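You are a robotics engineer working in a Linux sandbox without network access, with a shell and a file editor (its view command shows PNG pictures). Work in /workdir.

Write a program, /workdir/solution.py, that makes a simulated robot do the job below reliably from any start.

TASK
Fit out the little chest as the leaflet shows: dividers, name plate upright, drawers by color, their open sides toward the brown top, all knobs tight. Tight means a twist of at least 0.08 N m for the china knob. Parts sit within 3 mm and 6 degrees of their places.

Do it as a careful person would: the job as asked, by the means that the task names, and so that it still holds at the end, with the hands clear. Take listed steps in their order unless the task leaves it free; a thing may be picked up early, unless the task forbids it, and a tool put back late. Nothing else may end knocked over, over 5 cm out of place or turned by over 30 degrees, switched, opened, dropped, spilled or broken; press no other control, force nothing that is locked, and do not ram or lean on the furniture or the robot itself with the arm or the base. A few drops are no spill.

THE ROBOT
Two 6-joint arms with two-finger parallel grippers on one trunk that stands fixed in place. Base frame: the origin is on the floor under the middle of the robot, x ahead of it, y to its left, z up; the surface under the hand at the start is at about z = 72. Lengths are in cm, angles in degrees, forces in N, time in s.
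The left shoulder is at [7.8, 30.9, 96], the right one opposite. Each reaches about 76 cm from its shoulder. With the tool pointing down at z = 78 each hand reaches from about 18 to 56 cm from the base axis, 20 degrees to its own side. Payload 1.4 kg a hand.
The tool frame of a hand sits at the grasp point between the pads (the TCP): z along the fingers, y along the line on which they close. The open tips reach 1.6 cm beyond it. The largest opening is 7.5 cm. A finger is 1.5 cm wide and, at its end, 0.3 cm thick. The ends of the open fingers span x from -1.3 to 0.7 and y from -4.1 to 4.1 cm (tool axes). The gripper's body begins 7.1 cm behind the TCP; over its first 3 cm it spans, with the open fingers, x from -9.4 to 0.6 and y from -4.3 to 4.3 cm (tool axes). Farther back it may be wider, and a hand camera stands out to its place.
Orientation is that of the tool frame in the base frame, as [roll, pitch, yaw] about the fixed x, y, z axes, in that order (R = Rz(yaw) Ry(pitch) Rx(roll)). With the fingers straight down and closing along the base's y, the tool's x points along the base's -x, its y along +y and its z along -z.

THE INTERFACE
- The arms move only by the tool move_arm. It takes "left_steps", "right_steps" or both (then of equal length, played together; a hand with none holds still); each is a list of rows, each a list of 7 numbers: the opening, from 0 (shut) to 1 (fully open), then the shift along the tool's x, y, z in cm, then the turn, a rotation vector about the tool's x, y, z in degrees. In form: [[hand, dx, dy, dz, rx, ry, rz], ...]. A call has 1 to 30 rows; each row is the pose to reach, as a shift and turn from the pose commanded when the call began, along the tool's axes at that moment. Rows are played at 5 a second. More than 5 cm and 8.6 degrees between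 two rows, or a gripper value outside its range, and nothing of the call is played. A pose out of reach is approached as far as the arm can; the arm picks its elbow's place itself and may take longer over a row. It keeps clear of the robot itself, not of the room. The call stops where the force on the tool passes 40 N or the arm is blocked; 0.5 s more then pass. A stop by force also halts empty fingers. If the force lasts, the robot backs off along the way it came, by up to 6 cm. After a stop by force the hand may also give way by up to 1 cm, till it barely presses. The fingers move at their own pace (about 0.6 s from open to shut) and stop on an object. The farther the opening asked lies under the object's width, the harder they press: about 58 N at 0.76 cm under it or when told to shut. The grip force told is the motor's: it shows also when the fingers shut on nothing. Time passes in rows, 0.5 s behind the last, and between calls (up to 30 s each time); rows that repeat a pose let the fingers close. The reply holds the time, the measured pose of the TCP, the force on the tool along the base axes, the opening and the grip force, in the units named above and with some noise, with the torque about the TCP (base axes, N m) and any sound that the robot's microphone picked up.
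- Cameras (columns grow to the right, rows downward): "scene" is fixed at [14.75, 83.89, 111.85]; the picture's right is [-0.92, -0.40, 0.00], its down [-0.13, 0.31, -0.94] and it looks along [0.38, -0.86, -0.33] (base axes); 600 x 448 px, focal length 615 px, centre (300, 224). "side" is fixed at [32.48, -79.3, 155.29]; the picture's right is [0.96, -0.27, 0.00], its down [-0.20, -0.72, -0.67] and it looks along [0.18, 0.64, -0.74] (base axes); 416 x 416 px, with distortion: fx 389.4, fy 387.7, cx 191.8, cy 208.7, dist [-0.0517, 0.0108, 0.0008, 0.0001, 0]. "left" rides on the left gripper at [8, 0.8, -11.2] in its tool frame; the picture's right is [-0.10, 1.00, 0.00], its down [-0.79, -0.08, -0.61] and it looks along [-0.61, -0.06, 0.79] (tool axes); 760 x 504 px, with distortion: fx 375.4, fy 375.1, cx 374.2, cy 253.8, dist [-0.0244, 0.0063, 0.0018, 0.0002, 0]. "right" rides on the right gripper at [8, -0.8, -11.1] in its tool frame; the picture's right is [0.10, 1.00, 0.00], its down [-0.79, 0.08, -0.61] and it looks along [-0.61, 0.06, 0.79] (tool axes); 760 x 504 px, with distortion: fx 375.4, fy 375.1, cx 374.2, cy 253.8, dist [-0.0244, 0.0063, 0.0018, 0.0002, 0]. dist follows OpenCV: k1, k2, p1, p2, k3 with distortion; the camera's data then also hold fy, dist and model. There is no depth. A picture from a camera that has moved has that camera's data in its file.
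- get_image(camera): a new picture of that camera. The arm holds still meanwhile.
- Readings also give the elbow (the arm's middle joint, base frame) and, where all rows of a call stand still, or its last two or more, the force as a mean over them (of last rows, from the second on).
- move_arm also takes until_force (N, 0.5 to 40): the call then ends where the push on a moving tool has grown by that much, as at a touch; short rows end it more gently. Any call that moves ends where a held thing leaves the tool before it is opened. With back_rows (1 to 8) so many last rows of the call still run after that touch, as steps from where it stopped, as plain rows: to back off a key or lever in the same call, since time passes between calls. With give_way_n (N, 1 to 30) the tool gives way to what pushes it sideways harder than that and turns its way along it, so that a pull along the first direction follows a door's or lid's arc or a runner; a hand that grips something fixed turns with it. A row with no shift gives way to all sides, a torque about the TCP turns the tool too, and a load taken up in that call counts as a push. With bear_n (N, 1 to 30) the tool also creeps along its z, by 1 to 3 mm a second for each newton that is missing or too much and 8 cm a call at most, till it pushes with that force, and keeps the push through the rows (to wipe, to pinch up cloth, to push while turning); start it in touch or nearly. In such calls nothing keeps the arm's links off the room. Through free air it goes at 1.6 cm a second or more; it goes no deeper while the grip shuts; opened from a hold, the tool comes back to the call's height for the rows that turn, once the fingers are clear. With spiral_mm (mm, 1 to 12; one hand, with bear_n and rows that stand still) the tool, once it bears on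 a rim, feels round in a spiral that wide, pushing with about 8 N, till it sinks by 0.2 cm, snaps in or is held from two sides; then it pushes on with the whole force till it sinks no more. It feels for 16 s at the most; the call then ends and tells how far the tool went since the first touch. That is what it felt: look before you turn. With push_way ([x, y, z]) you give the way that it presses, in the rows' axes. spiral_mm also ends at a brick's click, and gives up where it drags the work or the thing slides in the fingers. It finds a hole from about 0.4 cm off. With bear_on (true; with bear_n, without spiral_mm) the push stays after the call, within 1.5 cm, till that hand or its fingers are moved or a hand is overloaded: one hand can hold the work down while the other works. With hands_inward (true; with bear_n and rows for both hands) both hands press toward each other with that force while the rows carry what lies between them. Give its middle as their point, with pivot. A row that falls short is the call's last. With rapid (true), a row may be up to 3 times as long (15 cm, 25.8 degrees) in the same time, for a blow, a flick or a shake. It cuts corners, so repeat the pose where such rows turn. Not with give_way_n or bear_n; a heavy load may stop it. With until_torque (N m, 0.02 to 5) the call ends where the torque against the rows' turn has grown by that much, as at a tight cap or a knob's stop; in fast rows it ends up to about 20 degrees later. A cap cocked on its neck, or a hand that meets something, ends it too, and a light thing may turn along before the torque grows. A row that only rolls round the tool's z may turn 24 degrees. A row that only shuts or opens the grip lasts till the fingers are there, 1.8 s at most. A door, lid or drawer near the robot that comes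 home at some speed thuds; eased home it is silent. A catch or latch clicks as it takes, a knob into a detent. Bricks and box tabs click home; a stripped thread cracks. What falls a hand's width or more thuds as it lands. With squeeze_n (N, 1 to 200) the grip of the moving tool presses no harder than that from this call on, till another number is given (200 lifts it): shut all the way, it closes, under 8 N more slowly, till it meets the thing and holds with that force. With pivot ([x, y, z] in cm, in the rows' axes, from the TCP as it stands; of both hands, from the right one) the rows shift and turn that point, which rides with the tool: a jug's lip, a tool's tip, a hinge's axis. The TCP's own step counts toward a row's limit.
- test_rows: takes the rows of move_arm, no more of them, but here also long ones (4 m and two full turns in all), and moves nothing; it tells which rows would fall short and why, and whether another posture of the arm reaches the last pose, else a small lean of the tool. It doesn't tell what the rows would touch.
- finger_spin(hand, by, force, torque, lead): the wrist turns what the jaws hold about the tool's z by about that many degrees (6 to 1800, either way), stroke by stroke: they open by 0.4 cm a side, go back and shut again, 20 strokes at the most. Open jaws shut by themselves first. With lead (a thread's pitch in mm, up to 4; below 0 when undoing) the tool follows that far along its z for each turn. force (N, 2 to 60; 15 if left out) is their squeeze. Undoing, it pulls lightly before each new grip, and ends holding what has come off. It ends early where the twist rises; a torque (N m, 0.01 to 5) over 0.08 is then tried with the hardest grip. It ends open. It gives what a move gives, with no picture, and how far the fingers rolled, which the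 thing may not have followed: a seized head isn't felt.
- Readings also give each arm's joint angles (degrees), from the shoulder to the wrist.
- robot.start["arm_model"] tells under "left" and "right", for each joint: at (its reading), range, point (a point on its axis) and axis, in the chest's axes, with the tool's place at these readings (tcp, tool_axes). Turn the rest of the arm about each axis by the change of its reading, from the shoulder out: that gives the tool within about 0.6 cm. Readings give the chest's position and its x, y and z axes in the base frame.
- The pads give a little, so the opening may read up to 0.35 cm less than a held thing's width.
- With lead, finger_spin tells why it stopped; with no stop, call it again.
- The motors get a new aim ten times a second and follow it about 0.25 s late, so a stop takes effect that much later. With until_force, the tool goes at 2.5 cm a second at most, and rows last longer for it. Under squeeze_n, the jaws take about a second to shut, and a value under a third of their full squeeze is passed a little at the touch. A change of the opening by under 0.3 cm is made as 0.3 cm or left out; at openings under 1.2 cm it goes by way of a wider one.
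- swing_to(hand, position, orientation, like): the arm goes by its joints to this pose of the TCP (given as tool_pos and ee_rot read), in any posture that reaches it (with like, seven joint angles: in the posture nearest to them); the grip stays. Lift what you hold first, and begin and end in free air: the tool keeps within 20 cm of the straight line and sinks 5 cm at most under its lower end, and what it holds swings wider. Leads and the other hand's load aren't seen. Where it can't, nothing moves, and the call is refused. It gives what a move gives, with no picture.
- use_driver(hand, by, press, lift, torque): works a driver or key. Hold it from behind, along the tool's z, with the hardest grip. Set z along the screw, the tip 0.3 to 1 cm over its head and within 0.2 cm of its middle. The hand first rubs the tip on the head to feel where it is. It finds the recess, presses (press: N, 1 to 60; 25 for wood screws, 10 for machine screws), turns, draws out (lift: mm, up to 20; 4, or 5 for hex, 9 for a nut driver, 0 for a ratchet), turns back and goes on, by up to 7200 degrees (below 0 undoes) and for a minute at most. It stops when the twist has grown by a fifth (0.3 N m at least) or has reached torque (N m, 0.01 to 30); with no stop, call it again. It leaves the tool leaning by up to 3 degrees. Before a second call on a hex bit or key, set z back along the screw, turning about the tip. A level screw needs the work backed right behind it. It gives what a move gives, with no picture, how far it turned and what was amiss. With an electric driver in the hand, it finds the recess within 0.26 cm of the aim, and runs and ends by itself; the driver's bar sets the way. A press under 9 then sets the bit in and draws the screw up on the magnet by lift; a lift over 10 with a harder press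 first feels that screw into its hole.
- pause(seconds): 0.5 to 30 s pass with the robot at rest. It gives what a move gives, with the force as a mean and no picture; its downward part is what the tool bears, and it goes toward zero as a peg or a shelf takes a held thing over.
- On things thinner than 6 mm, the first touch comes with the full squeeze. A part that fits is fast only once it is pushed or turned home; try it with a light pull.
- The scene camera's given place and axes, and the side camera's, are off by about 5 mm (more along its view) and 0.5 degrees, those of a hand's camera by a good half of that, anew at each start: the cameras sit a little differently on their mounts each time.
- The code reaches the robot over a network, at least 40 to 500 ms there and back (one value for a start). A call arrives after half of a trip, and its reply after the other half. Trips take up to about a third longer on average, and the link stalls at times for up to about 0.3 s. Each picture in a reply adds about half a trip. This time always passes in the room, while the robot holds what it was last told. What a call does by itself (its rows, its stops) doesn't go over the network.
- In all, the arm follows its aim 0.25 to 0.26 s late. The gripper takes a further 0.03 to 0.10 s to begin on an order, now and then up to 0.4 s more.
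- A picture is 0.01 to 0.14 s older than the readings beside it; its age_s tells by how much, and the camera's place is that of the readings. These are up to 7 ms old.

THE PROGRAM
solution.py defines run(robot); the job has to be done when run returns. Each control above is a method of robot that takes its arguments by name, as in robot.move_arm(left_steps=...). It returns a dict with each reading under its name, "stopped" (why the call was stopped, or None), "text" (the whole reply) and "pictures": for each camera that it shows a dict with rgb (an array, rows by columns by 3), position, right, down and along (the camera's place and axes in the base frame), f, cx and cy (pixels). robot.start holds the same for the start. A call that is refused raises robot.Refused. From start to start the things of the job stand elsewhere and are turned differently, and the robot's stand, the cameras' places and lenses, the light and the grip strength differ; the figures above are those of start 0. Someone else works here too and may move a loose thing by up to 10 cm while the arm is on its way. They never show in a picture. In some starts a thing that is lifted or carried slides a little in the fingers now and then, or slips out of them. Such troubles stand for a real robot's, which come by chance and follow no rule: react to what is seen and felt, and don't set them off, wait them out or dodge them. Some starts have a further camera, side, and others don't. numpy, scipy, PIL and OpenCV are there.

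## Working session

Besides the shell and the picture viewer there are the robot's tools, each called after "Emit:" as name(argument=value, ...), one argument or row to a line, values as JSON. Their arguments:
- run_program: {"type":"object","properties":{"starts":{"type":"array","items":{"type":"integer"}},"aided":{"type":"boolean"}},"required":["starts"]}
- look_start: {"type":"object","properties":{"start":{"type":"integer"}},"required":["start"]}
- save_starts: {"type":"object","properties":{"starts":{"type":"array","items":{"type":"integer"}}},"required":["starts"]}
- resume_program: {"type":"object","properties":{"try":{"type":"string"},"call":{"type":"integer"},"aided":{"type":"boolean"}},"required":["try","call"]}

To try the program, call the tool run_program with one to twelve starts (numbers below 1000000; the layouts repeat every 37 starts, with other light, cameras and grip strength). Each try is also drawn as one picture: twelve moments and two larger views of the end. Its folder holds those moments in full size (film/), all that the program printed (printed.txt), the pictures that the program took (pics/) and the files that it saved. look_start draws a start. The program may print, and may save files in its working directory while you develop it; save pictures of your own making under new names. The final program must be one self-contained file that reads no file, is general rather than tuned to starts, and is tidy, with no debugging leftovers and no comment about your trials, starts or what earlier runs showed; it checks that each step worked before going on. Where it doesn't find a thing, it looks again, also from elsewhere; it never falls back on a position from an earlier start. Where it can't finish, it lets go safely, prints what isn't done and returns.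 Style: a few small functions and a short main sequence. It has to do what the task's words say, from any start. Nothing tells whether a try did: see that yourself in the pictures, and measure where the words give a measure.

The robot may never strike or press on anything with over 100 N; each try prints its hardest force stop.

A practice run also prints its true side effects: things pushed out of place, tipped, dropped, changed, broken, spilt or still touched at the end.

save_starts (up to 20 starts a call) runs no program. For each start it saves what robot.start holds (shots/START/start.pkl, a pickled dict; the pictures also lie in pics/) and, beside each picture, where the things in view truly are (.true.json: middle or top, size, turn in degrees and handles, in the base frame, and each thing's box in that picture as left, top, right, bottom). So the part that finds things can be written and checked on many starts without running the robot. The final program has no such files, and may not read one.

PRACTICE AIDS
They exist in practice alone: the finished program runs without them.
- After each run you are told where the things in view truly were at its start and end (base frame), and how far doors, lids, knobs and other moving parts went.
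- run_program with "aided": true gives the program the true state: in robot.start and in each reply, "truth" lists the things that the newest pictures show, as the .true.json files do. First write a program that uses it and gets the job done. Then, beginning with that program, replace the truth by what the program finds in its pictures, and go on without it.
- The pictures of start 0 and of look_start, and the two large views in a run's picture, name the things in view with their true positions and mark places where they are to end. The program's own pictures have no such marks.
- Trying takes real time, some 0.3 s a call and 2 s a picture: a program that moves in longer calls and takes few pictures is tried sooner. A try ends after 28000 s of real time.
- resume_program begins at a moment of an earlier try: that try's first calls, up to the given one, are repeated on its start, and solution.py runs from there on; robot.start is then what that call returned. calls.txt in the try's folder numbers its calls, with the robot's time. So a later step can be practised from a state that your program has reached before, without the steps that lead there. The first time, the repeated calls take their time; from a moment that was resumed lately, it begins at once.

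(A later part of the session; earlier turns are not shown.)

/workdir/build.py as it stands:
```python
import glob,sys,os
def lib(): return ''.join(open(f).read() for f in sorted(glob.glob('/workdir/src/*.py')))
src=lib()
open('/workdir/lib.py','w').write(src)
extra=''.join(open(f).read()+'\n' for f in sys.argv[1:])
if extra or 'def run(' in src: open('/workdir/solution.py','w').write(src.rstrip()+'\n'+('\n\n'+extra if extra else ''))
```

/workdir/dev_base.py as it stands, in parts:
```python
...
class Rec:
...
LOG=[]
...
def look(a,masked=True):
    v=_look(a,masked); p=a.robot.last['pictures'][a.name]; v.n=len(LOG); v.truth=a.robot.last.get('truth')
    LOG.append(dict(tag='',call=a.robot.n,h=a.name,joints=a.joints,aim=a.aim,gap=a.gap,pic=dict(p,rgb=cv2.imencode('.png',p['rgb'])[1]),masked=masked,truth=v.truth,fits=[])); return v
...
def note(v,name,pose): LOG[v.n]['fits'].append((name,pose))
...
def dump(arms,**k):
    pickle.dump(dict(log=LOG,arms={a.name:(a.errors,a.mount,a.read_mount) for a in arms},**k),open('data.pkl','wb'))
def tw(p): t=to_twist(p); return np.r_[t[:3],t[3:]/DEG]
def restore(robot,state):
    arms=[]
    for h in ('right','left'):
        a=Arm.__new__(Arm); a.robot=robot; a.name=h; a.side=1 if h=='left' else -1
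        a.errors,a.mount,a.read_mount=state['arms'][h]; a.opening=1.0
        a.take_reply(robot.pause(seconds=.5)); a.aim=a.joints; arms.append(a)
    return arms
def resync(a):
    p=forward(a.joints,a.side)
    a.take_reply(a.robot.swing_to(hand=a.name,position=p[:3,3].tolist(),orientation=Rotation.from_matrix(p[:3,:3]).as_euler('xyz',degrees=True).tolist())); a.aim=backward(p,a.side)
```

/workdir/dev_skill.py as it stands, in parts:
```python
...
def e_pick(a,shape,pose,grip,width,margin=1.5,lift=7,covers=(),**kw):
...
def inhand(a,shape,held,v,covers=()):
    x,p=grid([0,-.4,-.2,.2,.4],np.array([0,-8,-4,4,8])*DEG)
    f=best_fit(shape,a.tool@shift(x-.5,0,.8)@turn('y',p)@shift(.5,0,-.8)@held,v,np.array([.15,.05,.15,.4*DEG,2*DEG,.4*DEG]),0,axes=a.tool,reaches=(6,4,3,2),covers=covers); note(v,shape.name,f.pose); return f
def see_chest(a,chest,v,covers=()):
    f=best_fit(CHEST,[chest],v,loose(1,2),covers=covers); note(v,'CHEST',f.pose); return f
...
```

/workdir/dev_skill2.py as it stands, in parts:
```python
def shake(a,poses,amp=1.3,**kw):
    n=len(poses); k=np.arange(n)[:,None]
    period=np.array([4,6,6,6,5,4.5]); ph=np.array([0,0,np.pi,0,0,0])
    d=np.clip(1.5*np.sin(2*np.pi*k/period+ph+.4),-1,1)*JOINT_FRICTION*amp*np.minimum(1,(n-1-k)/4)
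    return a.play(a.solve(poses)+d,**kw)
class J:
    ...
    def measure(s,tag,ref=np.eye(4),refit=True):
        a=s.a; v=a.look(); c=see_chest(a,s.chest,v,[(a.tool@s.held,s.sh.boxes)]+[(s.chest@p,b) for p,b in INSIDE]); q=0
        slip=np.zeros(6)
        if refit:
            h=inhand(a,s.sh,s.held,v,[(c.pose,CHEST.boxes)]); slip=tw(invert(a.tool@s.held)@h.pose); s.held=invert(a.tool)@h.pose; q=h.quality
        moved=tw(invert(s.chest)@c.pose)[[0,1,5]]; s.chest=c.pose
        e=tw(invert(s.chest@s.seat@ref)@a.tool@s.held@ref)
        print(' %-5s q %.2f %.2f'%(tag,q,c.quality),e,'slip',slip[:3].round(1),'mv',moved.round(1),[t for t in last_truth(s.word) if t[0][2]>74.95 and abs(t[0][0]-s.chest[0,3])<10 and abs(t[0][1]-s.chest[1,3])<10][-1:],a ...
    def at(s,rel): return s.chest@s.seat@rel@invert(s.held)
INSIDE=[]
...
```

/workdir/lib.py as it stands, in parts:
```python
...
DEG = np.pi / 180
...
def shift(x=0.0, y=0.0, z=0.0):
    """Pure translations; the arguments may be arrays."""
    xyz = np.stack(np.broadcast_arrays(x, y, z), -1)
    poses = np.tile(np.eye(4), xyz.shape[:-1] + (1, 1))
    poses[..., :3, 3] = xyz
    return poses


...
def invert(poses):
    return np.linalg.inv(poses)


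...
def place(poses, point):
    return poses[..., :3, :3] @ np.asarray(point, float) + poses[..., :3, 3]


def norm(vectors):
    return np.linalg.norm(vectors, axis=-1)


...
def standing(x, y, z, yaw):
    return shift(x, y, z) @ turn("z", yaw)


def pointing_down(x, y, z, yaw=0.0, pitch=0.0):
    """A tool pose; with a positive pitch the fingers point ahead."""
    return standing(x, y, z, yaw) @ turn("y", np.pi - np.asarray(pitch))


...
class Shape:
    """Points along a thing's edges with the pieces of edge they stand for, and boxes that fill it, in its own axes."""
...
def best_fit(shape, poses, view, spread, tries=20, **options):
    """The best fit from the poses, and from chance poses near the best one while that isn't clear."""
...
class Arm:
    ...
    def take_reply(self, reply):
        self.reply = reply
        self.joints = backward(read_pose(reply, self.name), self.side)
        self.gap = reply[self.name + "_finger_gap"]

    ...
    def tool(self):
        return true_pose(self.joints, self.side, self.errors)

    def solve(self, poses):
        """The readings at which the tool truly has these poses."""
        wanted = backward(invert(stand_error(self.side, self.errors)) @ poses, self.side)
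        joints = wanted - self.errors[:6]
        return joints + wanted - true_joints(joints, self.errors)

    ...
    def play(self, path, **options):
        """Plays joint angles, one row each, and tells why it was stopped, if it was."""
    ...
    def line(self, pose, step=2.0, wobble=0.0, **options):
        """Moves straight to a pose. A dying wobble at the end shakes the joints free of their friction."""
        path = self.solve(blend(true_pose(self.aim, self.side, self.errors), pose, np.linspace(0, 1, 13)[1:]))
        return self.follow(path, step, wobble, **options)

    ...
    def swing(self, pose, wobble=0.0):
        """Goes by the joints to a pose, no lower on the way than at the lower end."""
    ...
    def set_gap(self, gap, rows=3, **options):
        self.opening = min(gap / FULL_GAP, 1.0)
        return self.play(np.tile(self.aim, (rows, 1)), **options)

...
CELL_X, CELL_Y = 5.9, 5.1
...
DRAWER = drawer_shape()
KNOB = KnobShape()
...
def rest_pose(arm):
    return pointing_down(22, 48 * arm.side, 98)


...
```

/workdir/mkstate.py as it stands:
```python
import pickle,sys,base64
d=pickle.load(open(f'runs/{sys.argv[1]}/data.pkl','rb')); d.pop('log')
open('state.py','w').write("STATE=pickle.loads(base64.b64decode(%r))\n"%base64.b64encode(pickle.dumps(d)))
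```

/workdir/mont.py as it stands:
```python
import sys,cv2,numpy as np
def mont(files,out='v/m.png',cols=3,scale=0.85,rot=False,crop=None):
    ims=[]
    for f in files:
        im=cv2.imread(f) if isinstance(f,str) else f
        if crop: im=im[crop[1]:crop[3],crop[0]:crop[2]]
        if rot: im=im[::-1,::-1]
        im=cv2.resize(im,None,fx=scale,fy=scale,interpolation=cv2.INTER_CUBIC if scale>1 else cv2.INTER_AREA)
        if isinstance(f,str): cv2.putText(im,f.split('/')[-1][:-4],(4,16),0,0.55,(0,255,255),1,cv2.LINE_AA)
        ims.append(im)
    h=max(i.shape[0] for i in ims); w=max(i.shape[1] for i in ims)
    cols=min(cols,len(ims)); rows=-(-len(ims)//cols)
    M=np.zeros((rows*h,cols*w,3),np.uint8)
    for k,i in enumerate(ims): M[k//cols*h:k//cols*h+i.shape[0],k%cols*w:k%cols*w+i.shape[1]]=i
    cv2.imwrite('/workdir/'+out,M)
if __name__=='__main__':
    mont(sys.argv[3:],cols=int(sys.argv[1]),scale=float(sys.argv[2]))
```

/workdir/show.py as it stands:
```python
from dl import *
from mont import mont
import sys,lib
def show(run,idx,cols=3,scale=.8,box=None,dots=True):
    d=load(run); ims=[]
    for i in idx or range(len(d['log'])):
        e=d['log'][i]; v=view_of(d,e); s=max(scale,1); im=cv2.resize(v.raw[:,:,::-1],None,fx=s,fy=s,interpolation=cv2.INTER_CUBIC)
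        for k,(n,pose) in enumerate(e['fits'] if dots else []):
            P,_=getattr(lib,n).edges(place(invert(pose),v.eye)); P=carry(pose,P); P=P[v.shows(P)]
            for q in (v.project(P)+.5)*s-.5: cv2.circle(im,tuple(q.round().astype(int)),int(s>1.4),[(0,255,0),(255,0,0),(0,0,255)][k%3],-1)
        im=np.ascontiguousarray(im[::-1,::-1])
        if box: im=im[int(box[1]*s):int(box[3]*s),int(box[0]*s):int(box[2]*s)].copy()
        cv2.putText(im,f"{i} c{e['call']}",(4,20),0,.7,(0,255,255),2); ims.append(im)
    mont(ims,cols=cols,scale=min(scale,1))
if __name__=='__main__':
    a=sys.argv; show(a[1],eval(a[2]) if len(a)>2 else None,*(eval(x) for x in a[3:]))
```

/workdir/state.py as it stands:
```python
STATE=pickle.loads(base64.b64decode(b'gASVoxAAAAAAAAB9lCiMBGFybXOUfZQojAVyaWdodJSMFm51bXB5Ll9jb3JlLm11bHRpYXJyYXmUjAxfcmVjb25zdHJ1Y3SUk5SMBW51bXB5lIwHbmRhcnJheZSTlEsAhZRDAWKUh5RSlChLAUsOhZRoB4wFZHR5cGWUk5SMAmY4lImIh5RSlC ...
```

View /workdir/v/m.png

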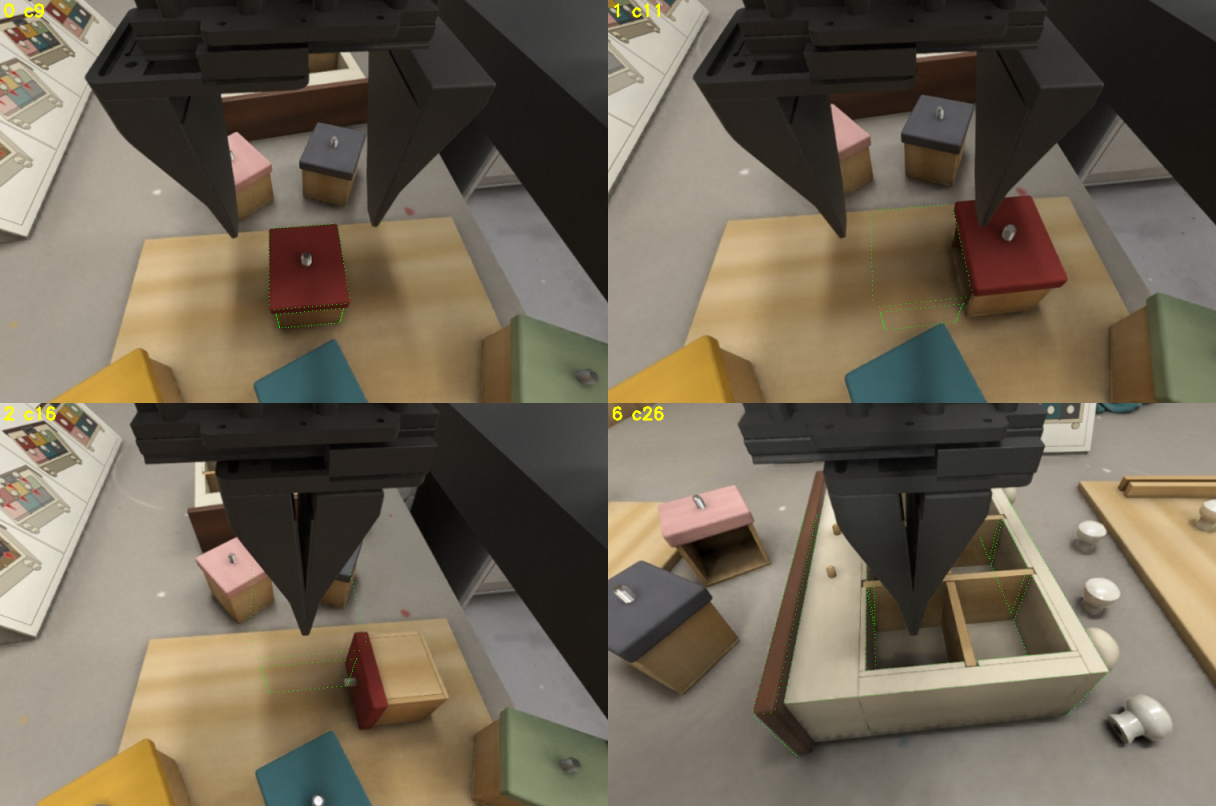

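```bash
cd /workdir && python mkstate.py 022_start26 && cat > e9.py <<'EOF'
def knob_truth(p): return [(t['centre'],t['yaw'],t['tilt']) for t in LOG[-1]['truth'] or [] if 'knob' in t['name'] and norm(np.array(t['centre'][:2])-p[:2,3])<2.5]
def run(robot):
    robot=Rec(robot); arms=restore(robot,STATE); a=arms[1]; resync(a); chest=STATE['chest']; T=STATE['truth']
    INSIDE[:]=STATE['inside'][:3]+[(shift(x*CELL_X,y*CELL_Y/2,.95),DRAWER.boxes) for x,y in ((-1,-1),(0,1),(0,-1))]
    try:
        a.line(shift(z=6)@a.tool); a.swing(rest_pose(a)); a=arms[0]; resync(a)
        for pose,x,y in ((shift(41.7,-18.7,72.9),0,-1),):
            seat=shift(x*CELL_X,y*CELL_Y/2,6.15)
            g=pointing_down(0,0,2.55,30*DEG)@shift(.2)
            held=e_pick(a,KNOB,pose,g,2.3,margin=1.2,lift=9)
            held=invert(g@invert(shift(*place(g@held,[0,0,0]))))  if 0 else held
            seat=invert(chest)@standing(*place(chest@seat,[0,0,0]),30*DEG)
            j=J(a,KNOB,held,chest,seat,'knob'); entry=1.0
            a.swing(j.at(shift(z=entry+4)))
            a.line(j.at(shift(z=entry+1.5))); j.measure('a')
            a.line(j.at(shift(z=entry+1.5)),wobble=1); j.measure('b')
            k=np.arange(22); r=.15*np.minimum(k/10,1)*(k<18)
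            shake(a,j.at(shift(r*np.cos(k*.8),r*np.sin(k*.8),entry+np.interp(k,[0,3,21],[1,.3,-1.2]))))
            j.measure('P1',refit=False); print(knob_truth(j.chest@seat),a.reply['text'])
            for i in range(3):
                rep=robot.finger_spin(hand=a.name,by=720,force=15,torque=.12,lead=1.0); a.take_reply(rep); a.aim=a.joints; print(rep['text'].split('left_tool')[0][:600],rep['stopped'],rep['time'] if 'time' in rep else '')
                j.measure('spin',refit=False); print(knob_truth(j.chest@seat))
            print(rep['text']); chest=j.chest
        print('calls',robot.n)
    finally: dump(arms,chest=chest,truth=T,inside=INSIDE)
EOF
python build.py dev_base.py state.py dev_skill.py dev_skill2.py e9.py; tail -2 runs/022_start26/calls.txt
```

```text
268 498.5 s move_arm
269 498.8 s get_image
```

Emit:
resume_program(
  try="022_start26",
  call=269,
  aided=true,
)

```text
start 26: the program ran to its end; ended at 621 s after 30 calls; force stops 0; side effects: cc knob1 is still touched; cc teal is still touched; picture: runs/023_start26/film.png
truly, at the start (base frame, cm): little chest frame middle [33.4, 7.1, 74.9], turned 6.0 degrees; long divider middle [47.7, -21.5, 75.1], turned -90.0 degrees; short divider middle [38.0, -25.0, 75.1], turned 0.0 degrees; short divider middle [38.0, -30.3, 75.1], turned 0.0 degrees; name plate middle [22.0, -36.2, 72.5], turned -160.0 degrees; red mini drawer middle [32.5, 35.0, 76.0], turned -92.0 degrees; yellow mini drawer middle [43.5, 42.3, 76.0], turned -152.0 degrees; green mini drawer middle [19.2, 43.1, 76.0], turned 152.0 degrees; pink mini drawer middle [37.9, 23.9, 75.1], turned 124.0 degrees; teal mini drawer middle [32.7, 43.2, 76.0], turned -71.0 degrees; grey mini drawer middle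 [28.6, 23.4, 75.1], turned -115.0 degrees; china knob middle [39.8, -7.3, 73.2], turned -22.0 degrees; china knob middle [41.5, -18.8, 74.1], turned 0.0 degrees; china knob middle [32.6, -5.2, 73.2], turned -15.0 degrees; china knob middle [34.5, -18.8, 74.1], turned 0.0 degrees; china knob middle [23.7, -4.0, 73.1], turned 56.0 degrees
truly, at the end (base frame, cm): little chest frame middle [33.5, 7.3, 74.9], turned 6.0 degrees; long divider middle [33.5, 6.6, 74.8], turned 6.0 degrees; short divider middle [36.5, 6.8, 74.8], turned 96.0 degrees; short divider middle [30.6, 6.2, 74.8], turned 96.0 degrees; name plate middle [22.0, -36.2, 72.5], turned -160.0 degrees; red mini drawer middle [26.6, 35.8, 75.3], turned -90.0 degrees; yellow mini drawer middle [33.3, 9.1, 76.0], turned 6.0 degrees; green mini drawer middle [19.2, 43.1, 76.0], turned 152.0 degrees; pink mini drawer middle [27.9, 3.4, 76.0], turned 6.0 degrees; teal mini drawer middle [33.9, 4.0, 76.0], turned 6.0 degrees; grey mini drawer middle [28.6, 23.4, 75.1], turned -115.0 degrees; china knob middle [39.8, -7.3, 73.2], turned -22.0 degrees; china knob middle [33.9, 4.1, 80.0], turned -78.0 degrees; china knob middle [32.6, -5.2, 73.2], turned -15.0 degrees; china knob middle [34.7, -18.7, 74.1], turned -1.0 degrees; china knob middle [23.7, -4.0, 73.1], turned 56.0 degrees
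   0.  -0.1] mv [0.1 0.  0.1] [([33.5, 4.0, 82.5], 30.0, 0)] 19
 b     q 0.81 0.94 [-0.21 -0.1   2.02 -0.51  0.73 -0.02] slip [ 0.  0. -0.] mv [ 0.  0. -0.] [([33.5, 3.6, 81.3], 30.0, 1)] 21
 P1    q 0.00 0.94 [-0.02  0.06  0.96  0.16 -0.09 -0.03] slip [0. 0. 0.] mv [0. 0. 0.] [([33.6, 3.8, 80.3], 30.0, 1)] 24
[([33.6, 3.8, 80.3], 30.0, 1)] time: 541.5
left_tool_pos: [22.04, 48.65, 97.84]
left_ee_rot: [178.0, 1.2, -176.4]
left_force: [2.3, 2.2, 0.9]
left_torque: [0.03, 0.02, 0.02]
left_finger_gap: 7.5
left_grip_force: 0.1
left_joint angles: [-42.3, -0.6, 0.0, 105.4, 73.0, 90.8, -38.8]
left_elbow: [7.3, 31.19, 122.41]
right_tool_pos: [34.02, 3.64, 81.83]
right_ee_rot: [178.2, -0.7, -119.1]
right_force: [-2.9, -3.3, 2.0]
right_torque: [0.0, -0.07, 0.0]
right_finger_gap: 2.17
right_grip_force: 49.8
right_joint angles: [50.6, 55.7, 0.0, 59.7, 65.5, 88.4, -10.3]
right_elbow: [21.08, -11.61, 110.89]
right joints allow a turn about the tool's z of: [130.0, -110.0]
chest position: [0.01, -0.01, 96.01]
chest axes: [[1.0, 0.0, 0.0], [0.0, 1.0, 0.0], [0.0, 0.0, 1.0]]
time: 571.7
 the arm has no room for the strokes 571.7
 spin  q 0.00 0.92 [   0.04   -0.23   -0.68    1.68    1.64 -134.2 ] slip [0. 0. 0.] mv [ 0.2 -0.1 -0.3] [([33.7, 4.0, 80.0], -78.0, 1)] 26
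[([33.7, 4.0, 80.0], -78.0, 1)]
time: 595.0
 the arm has no room for the strokes 595.0
 spin  q 0.00 0.92 [   0.09   -0.19   -0.65    2.17    3.21 -134.78] slip [0. 0. 0.] mv [ 0. -0. -0.] [([33.8, 4.0, 80.0], -78.0, 1)] 28
[([33.8, 4.0, 80.0], -78.0, 1)]
time: 620.3
 the arm has no room for the strokes 620.3
 spin  q 0.00 0.91 [   0.11   -0.09   -0.64    2.39    3.76 -135.53] slip [0. 0. 0.] mv [0.2 0.1 0.5] [([33.9, 4.1, 80.0], -78.0, 1)] 30
[([33.9, 4.1, 80.0], -78.0, 1)]
time: 620.3
left_tool_pos: [22.03, 48.65, 97.84]
left_ee_rot: [178.0, 1.2, -176.4]
left_force: [3.2, 2.0, 1.8]
left_torque: [0.02, 0.01, 0.01]
left_finger_gap: 7.5
left_grip_force: 0.0
left_joint angles: [-42.3, -0.6, 0.0, 105.5, 73.0, 90.8, -38.8]
left_elbow: [7.3, 31.19, 122.41]
right_tool_pos: [34.23, 3.31, 79.91]
right_ee_rot: [-177.2, -2.8, 105.5]
right_force: [-0.5, 0.6, -0.4]
right_torque: [-0.01, -0.09, 0.01]
right_finger_gap: 2.11
right_grip_force: 11.4
right_joint angles: [43.2, 41.9, 0.0, 90.2, 49.1, 86.2, 117.5]
right_elbow: [20.3, -16.61, 115.69]
chest position: [0.01, -0.01, 96.01]
chest axes: [[1.0, 0.0, 0.0], [0.0, 1.0, 0.0], [0.0, 0.0, 1.0]]
fingers rolled: 3.0
strokes: 3
stopped: the arm has no room for the strokes
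calls 30
```

```bash
cd /workdir && cat runs/023_start26/printed.txt | head -70
```

```text
 see 0.9151758949935853 [ 0.32 -0.06  0.03  0.01 -0.06  0.  ]
 see 0.8902403744515306 [ 0.02 -0.08  0.04 -0.   -0.1   0.18]
 at [-0.38 -0.01 -0.56  0.13 -0.74  0.11]
 at [-0.37 -0.01 -0.01  0.13 -0.55  0.11]
 gap 2.19
 held 0.7578106601751076 [-0.29 -0.15 -0.04 -0.01  0.01 -0.  ] gap 2.19
 a     q 0.85 0.96 [ 0.01  0.25  3.26 -0.29 -0.52  0.25] slip [ 0.   0.  -0.1] mv [0.1 0.  0.1] [([33.5, 4.0, 82.5], 30.0, 0)] 19
 b     q 0.81 0.94 [-0.21 -0.1   2.02 -0.51  0.73 -0.02] slip [ 0.  0. -0.] mv [ 0.  0. -0.] [([33.5, 3.6, 81.3], 30.0, 1)] 21
 P1    q 0.00 0.94 [-0.02  0.06  0.96  0.16 -0.09 -0.03] slip [0. 0. 0.] mv [0. 0. 0.] [([33.6, 3.8, 80.3], 30.0, 1)] 24
[([33.6, 3.8, 80.3], 30.0, 1)] time: 541.5
left_tool_pos: [22.04, 48.65, 97.84]
left_ee_rot: [178.0, 1.2, -176.4]
left_force: [2.3, 2.2, 0.9]
left_torque: [0.03, 0.02, 0.02]
left_finger_gap: 7.5
left_grip_force: 0.1
left_joint angles: [-42.3, -0.6, 0.0, 105.4, 73.0, 90.8, -38.8]
left_elbow: [7.3, 31.19, 122.41]
right_tool_pos: [34.02, 3.64, 81.83]
right_ee_rot: [178.2, -0.7, -119.1]
right_force: [-2.9, -3.3, 2.0]
right_torque: [0.0, -0.07, 0.0]
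right_finger_gap: 2.17
right_grip_force: 49.8
right_joint angles: [50.6, 55.7, 0.0, 59.7, 65.5, 88.4, -10.3]
right_elbow: [21.08, -11.61, 110.89]
right joints allow a turn about the tool's z of: [130.0, -110.0]
chest position: [0.01, -0.01, 96.01]
chest axes: [[1.0, 0.0, 0.0], [0.0, 1.0, 0.0], [0.0, 0.0, 1.0]]
time: 571.7
 the arm has no room for the strokes 571.7
 spin  q 0.00 0.92 [   0.04   -0.23   -0.68    1.68    1.64 -134.2 ] slip [0. 0. 0.] mv [ 0.2 -0.1 -0.3] [([33.7, 4.0, 80.0], -78.0, 1)] 26
[([33.7, 4.0, 80.0], -78.0, 1)]
time: 595.0
 the arm has no room for the strokes 595.0
 spin  q 0.00 0.92 [   0.09   -0.19   -0.65    2.17    3.21 -134.78] slip [0. 0. 0.] mv [ 0. -0. -0.] [([33.8, 4.0, 80.0], -78.0, 1)] 28
[([33.8, 4.0, 80.0], -78.0, 1)]
time: 620.3
 the arm has no room for the strokes 620.3
 spin  q 0.00 0.91 [   0.11   -0.09   -0.64    2.39    3.76 -135.53] slip [0. 0. 0.] mv [0.2 0.1 0.5] [([33.9, 4.1, 80.0], -78.0, 1)] 30
[([33.9, 4.1, 80.0], -78.0, 1)]
time: 620.3
left_tool_pos: [22.03, 48.65, 97.84]
left_ee_rot: [178.0, 1.2, -176.4]
left_force: [3.2, 2.0, 1.8]
left_torque: [0.02, 0.01, 0.01]
left_finger_gap: 7.5
left_grip_force: 0.0
left_joint angles: [-42.3, -0.6, 0.0, 105.5, 73.0, 90.8, -38.8]
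left_elbow: [7.3, 31.19, 122.41]
right_tool_pos: [34.23, 3.31, 79.91]
right_ee_rot: [-177.2, -2.8, 105.5]
right_force: [-0.5, 0.6, -0.4]
right_torque: [-0.01, -0.09, 0.01]
right_finger_gap: 2.11
right_grip_force: 11.4
right_joint angles: [43.2, 41.9, 0.0, 90.2, 49.1, 86.2, 117.5]
right_elbow: [20.3, -16.61, 115.69]
chest position: [0.01, -0.01, 96.01]
chest axes: [[1.0, 0.0, 0.0], [0.0, 1.0, 0.0], [0.0, 0.0, 1.0]]
fingers rolled: 3.0
strokes: 3
stopped: the arm has no room for the strokes
calls 30
```

```bash
cd /workdir && python show.py 023_start26 "[2,4,5,6,7,8]" 3 1.5 "(230,150,520,420)"
```

```text
(no output)
```

View /workdir/v/m.png

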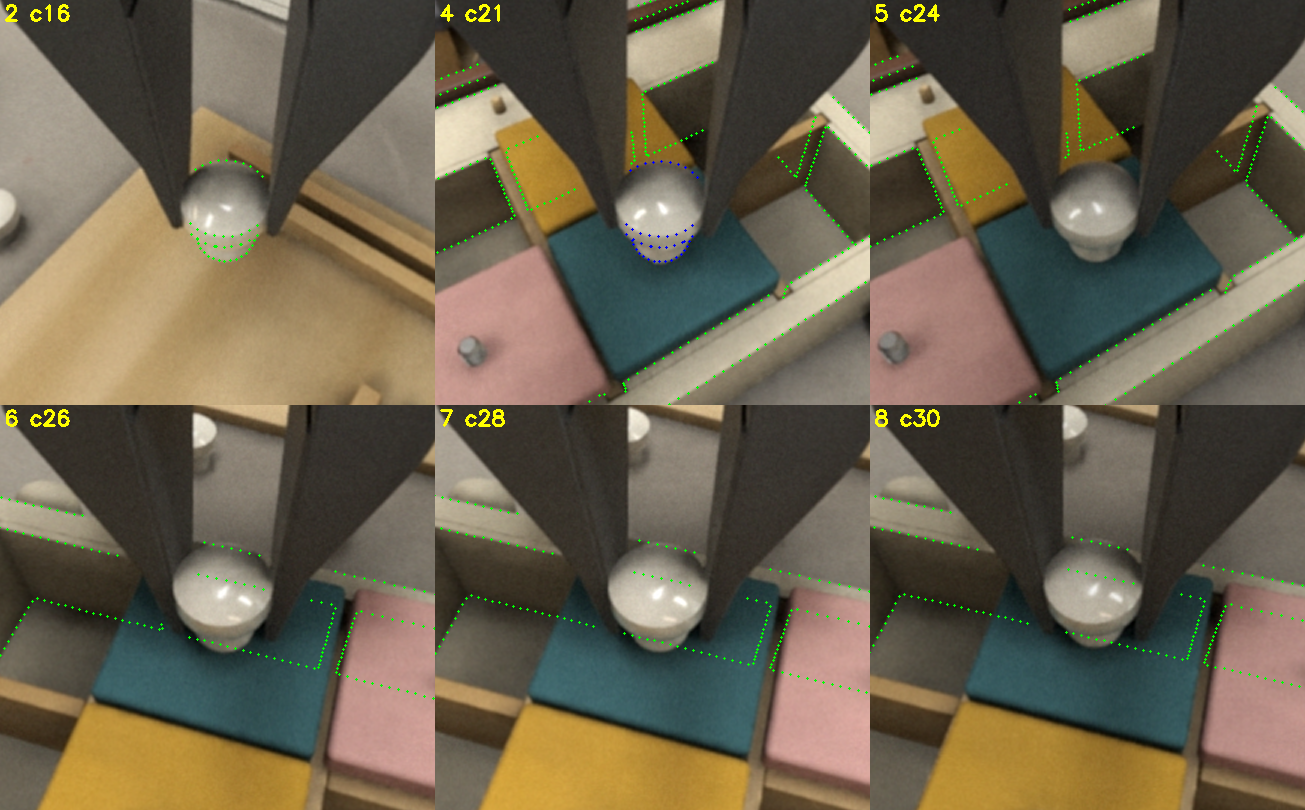

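View /workdir/runs/023_start26/film.png

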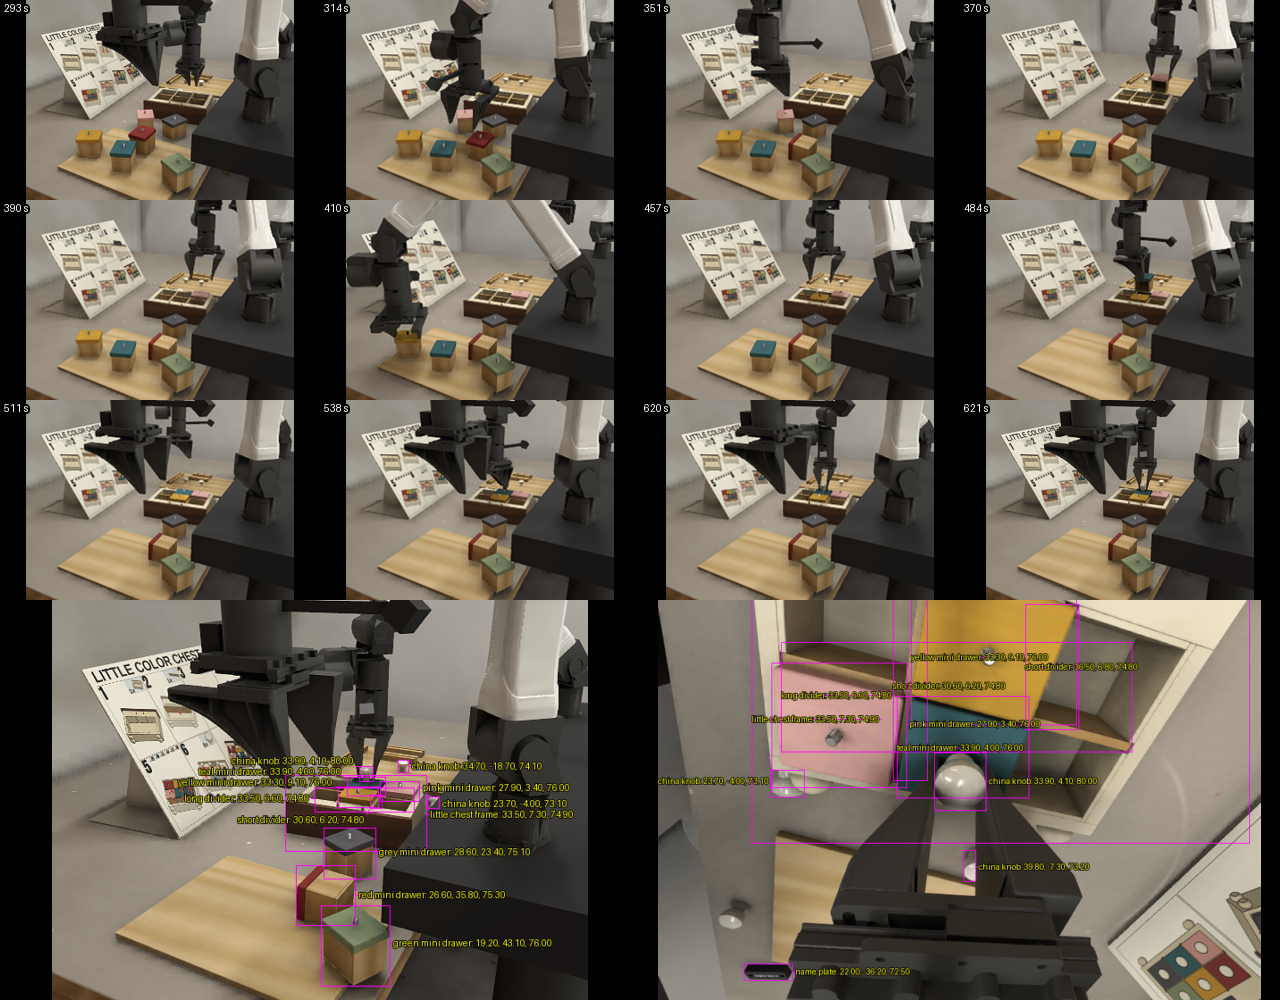

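```bash
cd /workdir && python mkstate.py 023_start26 && cat > e9.py <<'EOF'
def knob_truth(p): return [(t['centre'],t['yaw'],t['tilt']) for t in LOG[-1]['truth'] or [] if 'knob' in t['name'] and norm(np.array(t['centre'][:2])-p[:2,3])<2.5]
def run(robot):
    robot=Rec(robot); arms=restore(robot,STATE); a=arms[0]; a.opening=0; chest=STATE['chest']; T=STATE['truth']
    INSIDE[:]=STATE['inside']; resync(a)
    seat=shift(0,-CELL_Y/2,6.15); covers=lambda:[(chest@p,b) for p,b in INSIDE]
    def see(tag):
        nonlocal chest
        v=a.look(); c=see_chest(a,chest,v,covers()+[(a.tool@invert(g),KNOB.boxes)]); mv=tw(invert(chest)@c.pose)[[0,1,5]]; chest=c.pose
        print(tag,'q %.2f'%c.quality,'mv',mv,'tcp',place(invert(chest@seat)@a.tool,[-.3,0,0]),'roll %.0f'%(a.joints[5]/DEG),knob_truth(chest@seat),a.reply['right_force'],a.reply['right_torque'],a.gap,a.reply['right_grip_force'],a.reply['stopped'],robot.n)
    g=pointing_down(0,0,2.55)@shift(.3)
    def poses(rolls,z):
        p=place(chest@seat,[0,0,z]); yaws=np.arange(-180,180)*DEG
        P=standing(*p,yaws)@g; r=a.solve(P)[:,5]; o=np.argsort(r)
        return standing(*p,np.interp(rolls,r[o],np.unwrap(yaws[o])))@g
    try:
        see('start'); z=.6
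        for i in range(9):
            r0=a.joints[5]
            stop=a.play(a.solve(poses(np.arange(r0,108*DEG,7.5*DEG)[1:],z)),until_torque=.12,squeeze_n=20)
            see('turn')
            if stop: break
            a.set_gap(5,rows=2)
            z=max(z-.1,0)
            a.play(a.solve(poses(np.arange(a.joints[5],-108*DEG,-7.5*DEG)[1:],z+.3))); see('back')
            a.set_gap(0,rows=6,squeeze_n=20)
        print('calls',robot.n)
    finally: dump(arms,chest=chest,truth=T,inside=INSIDE)
EOF
python build.py dev_base.py state.py dev_skill.py dev_skill2.py e9.py
```

```text
(no output)
```

Emit:
resume_program(
  try="023_start26",
  call=293,
  aided=true,
)

```text
start 26: the program ran to its end; ended at 592 s after 21 calls; force stops 0; side effects: none; picture: runs/024_start26/film.png
truly, at the start (base frame, cm): little chest frame middle [33.4, 7.1, 74.9], turned 6.0 degrees; long divider middle [47.7, -21.5, 75.1], turned -90.0 degrees; short divider middle [38.0, -25.0, 75.1], turned 0.0 degrees; short divider middle [38.0, -30.3, 75.1], turned 0.0 degrees; name plate middle [22.0, -36.2, 72.5], turned -160.0 degrees; red mini drawer middle [32.5, 35.0, 76.0], turned -92.0 degrees; yellow mini drawer middle [43.5, 42.3, 76.0], turned -152.0 degrees; green mini drawer middle [19.2, 43.1, 76.0], turned 152.0 degrees; pink mini drawer middle [37.9, 23.9, 75.1], turned 124.0 degrees; teal mini drawer middle [32.7, 43.2, 76.0], turned -71.0 degrees; grey mini drawer middle [28.6, 23.4, 75.1], turned -115.0 degrees; china knob middle [39.8, -7.3, 73.2], turned -22.0 degrees; china knob middle [41.5, -18.8, 74.1], turned 0.0 degrees; china knob middle [32.6, -5.2, 73.2], turned -15.0 degrees; china knob middle [34.5, -18.8, 74.1], turned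 0.0 degrees; china knob middle [23.7, -4.0, 73.1], turned 56.0 degrees
truly, at the end (base frame, cm): little chest frame middle [33.2, 7.2, 74.9], turned 5.0 degrees; long divider middle [33.3, 6.5, 74.8], turned 5.0 degrees; short divider middle [36.3, 6.7, 74.8], turned 95.0 degrees; short divider middle [30.3, 6.2, 74.8], turned 95.0 degrees; name plate middle [22.0, -36.2, 72.5], turned -160.0 degrees; red mini drawer middle [26.6, 35.8, 75.3], turned -90.0 degrees; yellow mini drawer middle [33.0, 9.0, 76.0], turned 5.0 degrees; green mini drawer middle [19.2, 43.1, 76.0], turned 152.0 degrees; pink mini drawer middle [27.7, 3.4, 76.0], turned 5.0 degrees; teal mini drawer middle [33.4, 4.0, 75.9], turned 5.0 degrees; grey mini drawer middle [28.6, 23.4, 75.1], turned -115.0 degrees; china knob middle [39.8, -7.3, 73.2], turned -22.0 degrees; china knob middle [28.0, 9.4, 73.7], turned 35.0 degrees; china knob middle [32.6, -5.2, 73.2], turned -15.0 degrees; china knob middle [34.7, -18.7, 74.1], turned -1.0 degrees; china knob middle [23.7, -4.0, 73.1], turned 56.0 degrees
start q 0.94 mv [-0.39  0.07 -0.22] tcp [0.21 0.31 3.66] roll -10 [([33.6, 3.8, 80.3], 30.0, 1)] [4.9, 4.5, 1.3] [0.04, 0.02, 0.0] 2.17 49.9 None 4
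turn q 0.88 mv [-0.01  0.01  0.04] tcp [0.41 0.05 3.67] roll 102 [([33.8, 4.4, 80.3], -89.0, 1)] [-0.9, -2.0, 2.9] [-0.03, -0.11, -0.02] 2.17 20.1 None 6
back q 0.84 mv [-0.08  0.04  0.08] tcp [ 0.05 -0.32  2.74] roll -100 [] [0.5, -1.3, -1.0] [0.1, 0.02, -0.04] 4.98 0.0 None 10
turn q 0.83 mv [ 0.26 -0.24 -0.42] tcp [-0.25  0.41  2.88] roll 102 [] [4.0, 3.8, -0.1] [-0.01, -0.02, 0.03] 0.0 38.8 None 14
back q 0.83 mv [-0.26  0.25  0.4 ] tcp [ 0.17 -0.53  2.62] roll -101 [] [5.1, 7.8, -2.0] [-0.07, 0.05, -0.03] 4.96 0.1 None 18
turn q 0.94 mv [ 0.03 -0.09 -0.38] tcp [-0.03  0.17  3.53] roll -55 [] [-0.1, -0.5, -0.3] [-0.01, -0.01, 0.02] 0.0 0.0 stopped in row 7 (right hand): the held thing left the tool; the commanded pose is now the measured one 21
calls 21
```

```bash
cd /workdir && cat > e9.py <<'EOF'
FRONT=Shape([line for z in (4.29, 5.17) for side in (-1, 1) for line in ([(-2.6, 2.42 * side, z), (2.6, 2.42 * side, z)], [(2.82 * side, -2.2, z), (2.82 * side, 2.2, z)])],DRAWER.boxes,.2); FRONT.name='DRAWER'
def tr2():
    T=LOG[-1]['truth']; d=[t for t in T if 'teal' in t['name']][0]; k=min([t for t in T if 'knob' in t['name']],key=lambda t:norm(np.array(t['centre'][:2])-d['centre'][:2]))
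    return (np.array(k['centre'])-d['centre']-[0,0,3.3]).round(2),k['tilt'],d['centre'][:2]
def run(robot):
    robot=Rec(robot); arms=restore(robot,STATE); a=arms[0]; a.opening=0; chest=STATE['chest']; T=STATE['truth']
    INSIDE[:]=STATE['inside']; resync(a)
    seat=shift(0,-CELL_Y/2,.95); g=pointing_down(0,0,2.55,30*DEG)@shift(.3); held=invert(g); stud=None
    def see(tag,refit=True):
        nonlocal chest,held,stud
        v=a.look(); mine=[(a.tool@held,KNOB.boxes)]; c=see_chest(a,chest,v,[(chest@p,b) for p,b in INSIDE]+mine); chest=c.pose
        d=best_fit(FRONT,[chest@seat],v,np.array([.15,.15,.05,.2*DEG,.2*DEG,2*DEG]),0,reaches=(4,3,2),covers=mine+[(chest@p,b) for p,b in INSIDE[3:5]]); note(v,'DRAWER',d.pose)
        q=0
        if refit: h=inhand(a,KNOB,held,v); held=invert(a.tool)@h.pose; q=h.quality
        stud=shift(*place(d.pose,[0,0,5.2])); e=(a.tool@held)[:3,3]-stud[:3,3]
        print('%-4s q %.2f %.2f %.2f'%(tag,c.quality,d.quality,q),'dr',tw(invert(chest@seat)@d.pose)[:3],'e',e,'T',*tr2(),a.reply['right_force'],robot.n); return e
    at=lambda rel: stud@rel@invert(held)
    try:
        see('0')
        for mode in ('s.15','s.25','s.25','s.35','b','b'):
            a.line(at(shift(z=3.0))); see('a'); a.line(at(shift(z=2.6)),wobble=1); see('b')
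            if mode[0]=='s':
                k=np.arange(44); r=float(mode[1:])*np.interp(k,[0,10,36,43],[0,.3,1,0])
                shake(a,at(shift(r*np.cos(k*.7),r*np.sin(k*.7),np.interp(k,[0,3,14,43],[2,1.3,0,-.3]))))
            else:
                k=np.arange(12); shake(a,at(shift(z=np.interp(k,[0,3,11],[2,1.3,.6]))))
                rep=robot.move_arm(right_steps=[[0,0,0,0,0,0,0]]*3,bear_n=5,spiral_mm=4); a.take_reply(rep); print([l for l in rep['text'].split('\n') if not l.startswith(('left','right','chest'))])
            see(mode,False)
            if mode=='b': resync(a)
        print('calls',robot.n)
    finally: dump(arms,chest=chest,truth=T,inside=INSIDE)
EOF
python build.py dev_base.py state.py dev_skill.py dev_skill2.py e9.py
```

```text
(no output)
```

Emit:
resume_program(
  try="023_start26",
  call=290,
  aided=true,
)

```text
start 26: the program ran to its end; ended at 678 s after 52 calls; force stops 0; side effects: cc knob1 is still touched; picture: runs/025_start26/film.png
truly, at the start (base frame, cm): little chest frame middle [33.4, 7.1, 74.9], turned 6.0 degrees; long divider middle [47.7, -21.5, 75.1], turned -90.0 degrees; short divider middle [38.0, -25.0, 75.1], turned 0.0 degrees; short divider middle [38.0, -30.3, 75.1], turned 0.0 degrees; name plate middle [22.0, -36.2, 72.5], turned -160.0 degrees; red mini drawer middle [32.5, 35.0, 76.0], turned -92.0 degrees; yellow mini drawer middle [43.5, 42.3, 76.0], turned -152.0 degrees; green mini drawer middle [19.2, 43.1, 76.0], turned 152.0 degrees; pink mini drawer middle [37.9, 23.9, 75.1], turned 124.0 degrees; teal mini drawer middle [32.7, 43.2, 76.0], turned -71.0 degrees; grey mini drawer middle [28.6, 23.4, 75.1], turned -115.0 degrees; china knob middle [39.8,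 -7.3, 73.2], turned -22.0 degrees; china knob middle [41.5, -18.8, 74.1], turned 0.0 degrees; china knob middle [32.6, -5.2, 73.2], turned -15.0 degrees; china knob middle [34.5, -18.8, 74.1], turned 0.0 degrees; china knob middle [23.7, -4.0, 73.1], turned 56.0 degrees
truly, at the end (base frame, cm): little chest frame middle [33.3, 7.2, 74.9], turned 5.0 degrees; long divider middle [33.4, 6.5, 74.8], turned 5.0 degrees; short divider middle [36.3, 6.7, 74.8], turned 95.0 degrees; short divider middle [30.4, 6.1, 74.8], turned 95.0 degrees; name plate middle [22.0, -36.2, 72.5], turned -160.0 degrees; red mini drawer middle [26.6, 35.8, 75.3], turned -90.0 degrees; yellow mini drawer middle [33.2, 9.0, 76.0], turned 5.0 degrees; green mini drawer middle [19.2, 43.1, 76.0], turned 152.0 degrees; pink mini drawer middle [27.7, 3.3, 76.0], turned 5.0 degrees; teal mini drawer middle [33.5, 3.9, 76.0], turned 6.0 degrees; grey mini drawer middle [28.6, 23.4, 75.1], turned -115.0 degrees; china knob middle [39.8, -7.3, 73.2], turned -22.0 degrees; china knob middle [33.5, 3.8, 80.0], turned 3.0 degrees; china knob middle [32.6, -5.2, 73.2], turned -15.0 degrees; china knob middle [34.7, -18.7, 74.1], turned -1.0 degrees; china knob middle [23.7, -4.0, 73.1], turned 56.0 degrees
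0    q 0.95 0.90 0.83 dr [0.03 0.1  0.04] e [-0.11 -0.29  1.94] T [-0.1 -0.4  2. ] 1 [33.6, 4.0] [-0.7, -1.4, 0.3] 4
a    q 0.92 0.90 0.83 dr [-0.02  0.08  0.07] e [-0.44  0.22  2.19] T [-0.5  0.1  2.2] 1 [33.6, 4.0] [3.3, 4.5, 0.1] 6
b    q 0.89 0.80 0.79 dr [-0.03  0.08  0.06] e [ 0.   -0.16  2.64] T [ 0.  -0.2  2.6] 1 [33.6, 4.0] [-0.7, -0.8, 0.0] 8
s.15 q 0.89 0.66 0.00 dr [-0.01  0.04  0.05] e [-0.07 -0.08  1.01] T [-0.1 -0.2  1. ] 0 [33.6, 4.0] [-3.5, -4.8, 3.4] 12
a    q 0.91 0.74 0.81 dr [-0.03  0.08  0.06] e [-0.08 -0.15  2.49] T [-0.1 -0.2  2.5] 1 [33.6, 4.0] [-2.6, -2.7, -2.1] 14
b    q 0.93 0.82 0.82 dr [-0.04  0.1   0.07] e [-0.1   0.03  2.48] T [-0.1  0.   2.4] 1 [33.6, 4.0] [1.3, 1.3, -0.9] 16
s.25 q 0.89 0.60 0.00 dr [-0.01  0.03  0.06] e [0.04 0.07 0.77] T [ 0.  -0.1  0.7] 0 [33.6, 4.0] [-6.7, -6.1, 1.2] 20
a    q 0.91 0.48 0.87 dr [-0.05  0.01 -0.  ] e [ 0.01 -0.    1.92] T [0.1 0.1 0.7] 1 [33.5, 3.8] [-1.0, -1.1, -3.4] 22
b    q 0.91 0.44 0.94 dr [-0.03  0.06 -0.  ] e [ 0.15 -0.06  2.69] T [0.  0.  0.7] 0 [33.7, 3.9] [1.2, 2.4, -0.1] 24
s.25 q 0.90 0.87 0.00 dr [-0.02  0.03  0.09] e [0.07 0.04 0.71] T [0.  0.  0.7] 0 [33.6, 3.9] [-4.1, -3.7, 2.6] 28
a    q 0.92 0.50 0.92 dr [-0.04  0.05  0.  ] e [ 0.03 -0.03  2.39] T [0.1 0.1 0.7] 1 [33.5, 3.8] [-5.9, -6.8, -2.7] 30
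b    q 0.90 0.55 0.93 dr [-0.04  0.02 -0.  ] e [-0.02 -0.05  2.36] T [0.  0.  0.8] 0 [33.5, 3.8] [3.2, 2.3, -0.6] 32
s.35 q 0.88 0.91 0.00 dr [-0.02 -0.02  0.09] e [0.04 0.03 0.72] T [0.  0.  0.7] 0 [33.6, 3.9] [-2.7, -2.3, 1.8] 36
a    q 0.93 0.50 0.91 dr [-0.04  0.03  0.  ] e [ 0.03 -0.03  2.28] T [0.  0.1 0.7] 1 [33.6, 3.8] [-1.6, -2.3, -2.1] 38
b    q 0.93 0.49 0.94 dr [-0.04  0.08  0.  ] e [-0.03 -0.07  2.86] T [0.  0.1 0.7] 1 [33.5, 3.8] [-3.4, -3.2, -0.5] 40
['time: 645.8', 'the right tool went since the first touch: [-0.01, -0.06, 0.01]']
b    q 0.90 0.89 0.00 dr [-0.02  0.04  0.07] e [0.04 0.04 0.74] T [0.  0.  0.7] 0 [33.6, 3.9] [-0.8, -0.2, 7.3] 43
a    q 0.91 0.46 0.94 dr [-0.04  0.06  0.  ] e [0.09 0.02 2.74] T [0.  0.  0.7] 1 [33.6, 3.9] [5.3, 4.3, -0.6] 46
b    q 0.92 0.46 0.92 dr [-0.05  0.03 -0.  ] e [0.01 0.   2.03] T [0.1 0.1 0.7] 1 [33.5, 3.8] [-2.4, -2.0, -2.1] 48
['time: 676.4', 'the right tool went since the first touch: [-0.01, -0.12, 0.05]']
b    q 0.93 0.65 0.00 dr [ 0.01 -0.01  0.01] e [-0.05  0.01  0.83] T [ 0.  -0.1  0.7] 1 [33.5, 3.9] [-3.0, -4.2, 5.4] 51
calls 52
```

```bash
cd /workdir && python mkstate.py 025_start26 && cat > e10.py <<'EOF'
FRONT=Shape([line for z in (4.29, 5.17) for side in (-1, 1) for line in ([(-2.6, 2.42 * side, z), (2.6, 2.42 * side, z)], [(2.82 * side, -2.2, z), (2.82 * side, 2.2, z)])],DRAWER.boxes,.2); FRONT.name='DRAWER'
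def tr2():
    T=LOG[-1]['truth']; d=[t for t in T if 'teal' in t['name']][0]; k=min([t for t in T if 'knob' in t['name']],key=lambda t:norm(np.array(t['centre'][:2])-d['centre'][:2]))
    f=[t for t in T if 'frame' in t['name']][0]
    return round(k['centre'][2]-d['centre'][2]-3.3,2),k['yaw'],k['tilt'],d['centre'],d['tilt'],f['yaw']
def run(robot):
    robot=Rec(robot); arms=restore(robot,STATE); a=arms[0]; a.opening=0; chest=STATE['chest']; T=STATE['truth']
    INSIDE[:]=STATE['inside']; resync(a)
    seat=shift(0,-CELL_Y/2,6.15); covers=lambda:[(chest@p,b) for p,b in INSIDE]
    def see(tag):
        nonlocal chest
        v=a.look(); c=see_chest(a,chest,v,covers()+[(a.tool@invert(g),KNOB.boxes)]); mv=tw(invert(chest)@c.pose)[[0,1,5]]; chest=c.pose
        print(tag,'q%.2f'%c.quality,mv.round(1),'tcp',place(invert(chest@seat)@a.tool,[-.3,0,0]).round(1),'r%.0f'%(a.joints[5]/DEG),*tr2(),a.reply['right_torque'][2],a.gap,(a.reply['stopped'] or '')[:70],robot.n,[l for l in a.reply['text'].split('\n') if 'sound' in l])
    g=pointing_down(0,0,2.55)@shift(.3)
    def poses(rolls,z):
        p=place(chest@seat,[0,0,z]); yaws=np.arange(-180,180)*DEG
        P=standing(*p,yaws)@g; r=a.solve(P)[:,5]; o=np.argsort(r)
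        return standing(*p,np.interp(rolls,r[o],np.unwrap(yaws[o])))@g
    try:
        see('start'); z=.4
        for i in range(12):
            r0=a.joints[5]
            stop=a.play(a.solve(poses(np.arange(r0,108*DEG,7.5*DEG)[1:],z)),until_torque=.12,squeeze_n=20)
            see('turn')
            if stop: break
            a.set_gap(5,rows=2)
            z=max(z-.07,0)
            a.play(a.solve(poses(np.arange(a.joints[5],-108*DEG,-7.5*DEG)[1:],z+.3))); see('back')
            a.set_gap(0,rows=6,squeeze_n=20)
        print('calls',robot.n)
    finally: dump(arms,chest=chest,truth=T,inside=INSIDE)
EOF
python build.py dev_base.py state.py dev_skill.py dev_skill2.py e10.py
```

```text
(no output)
```

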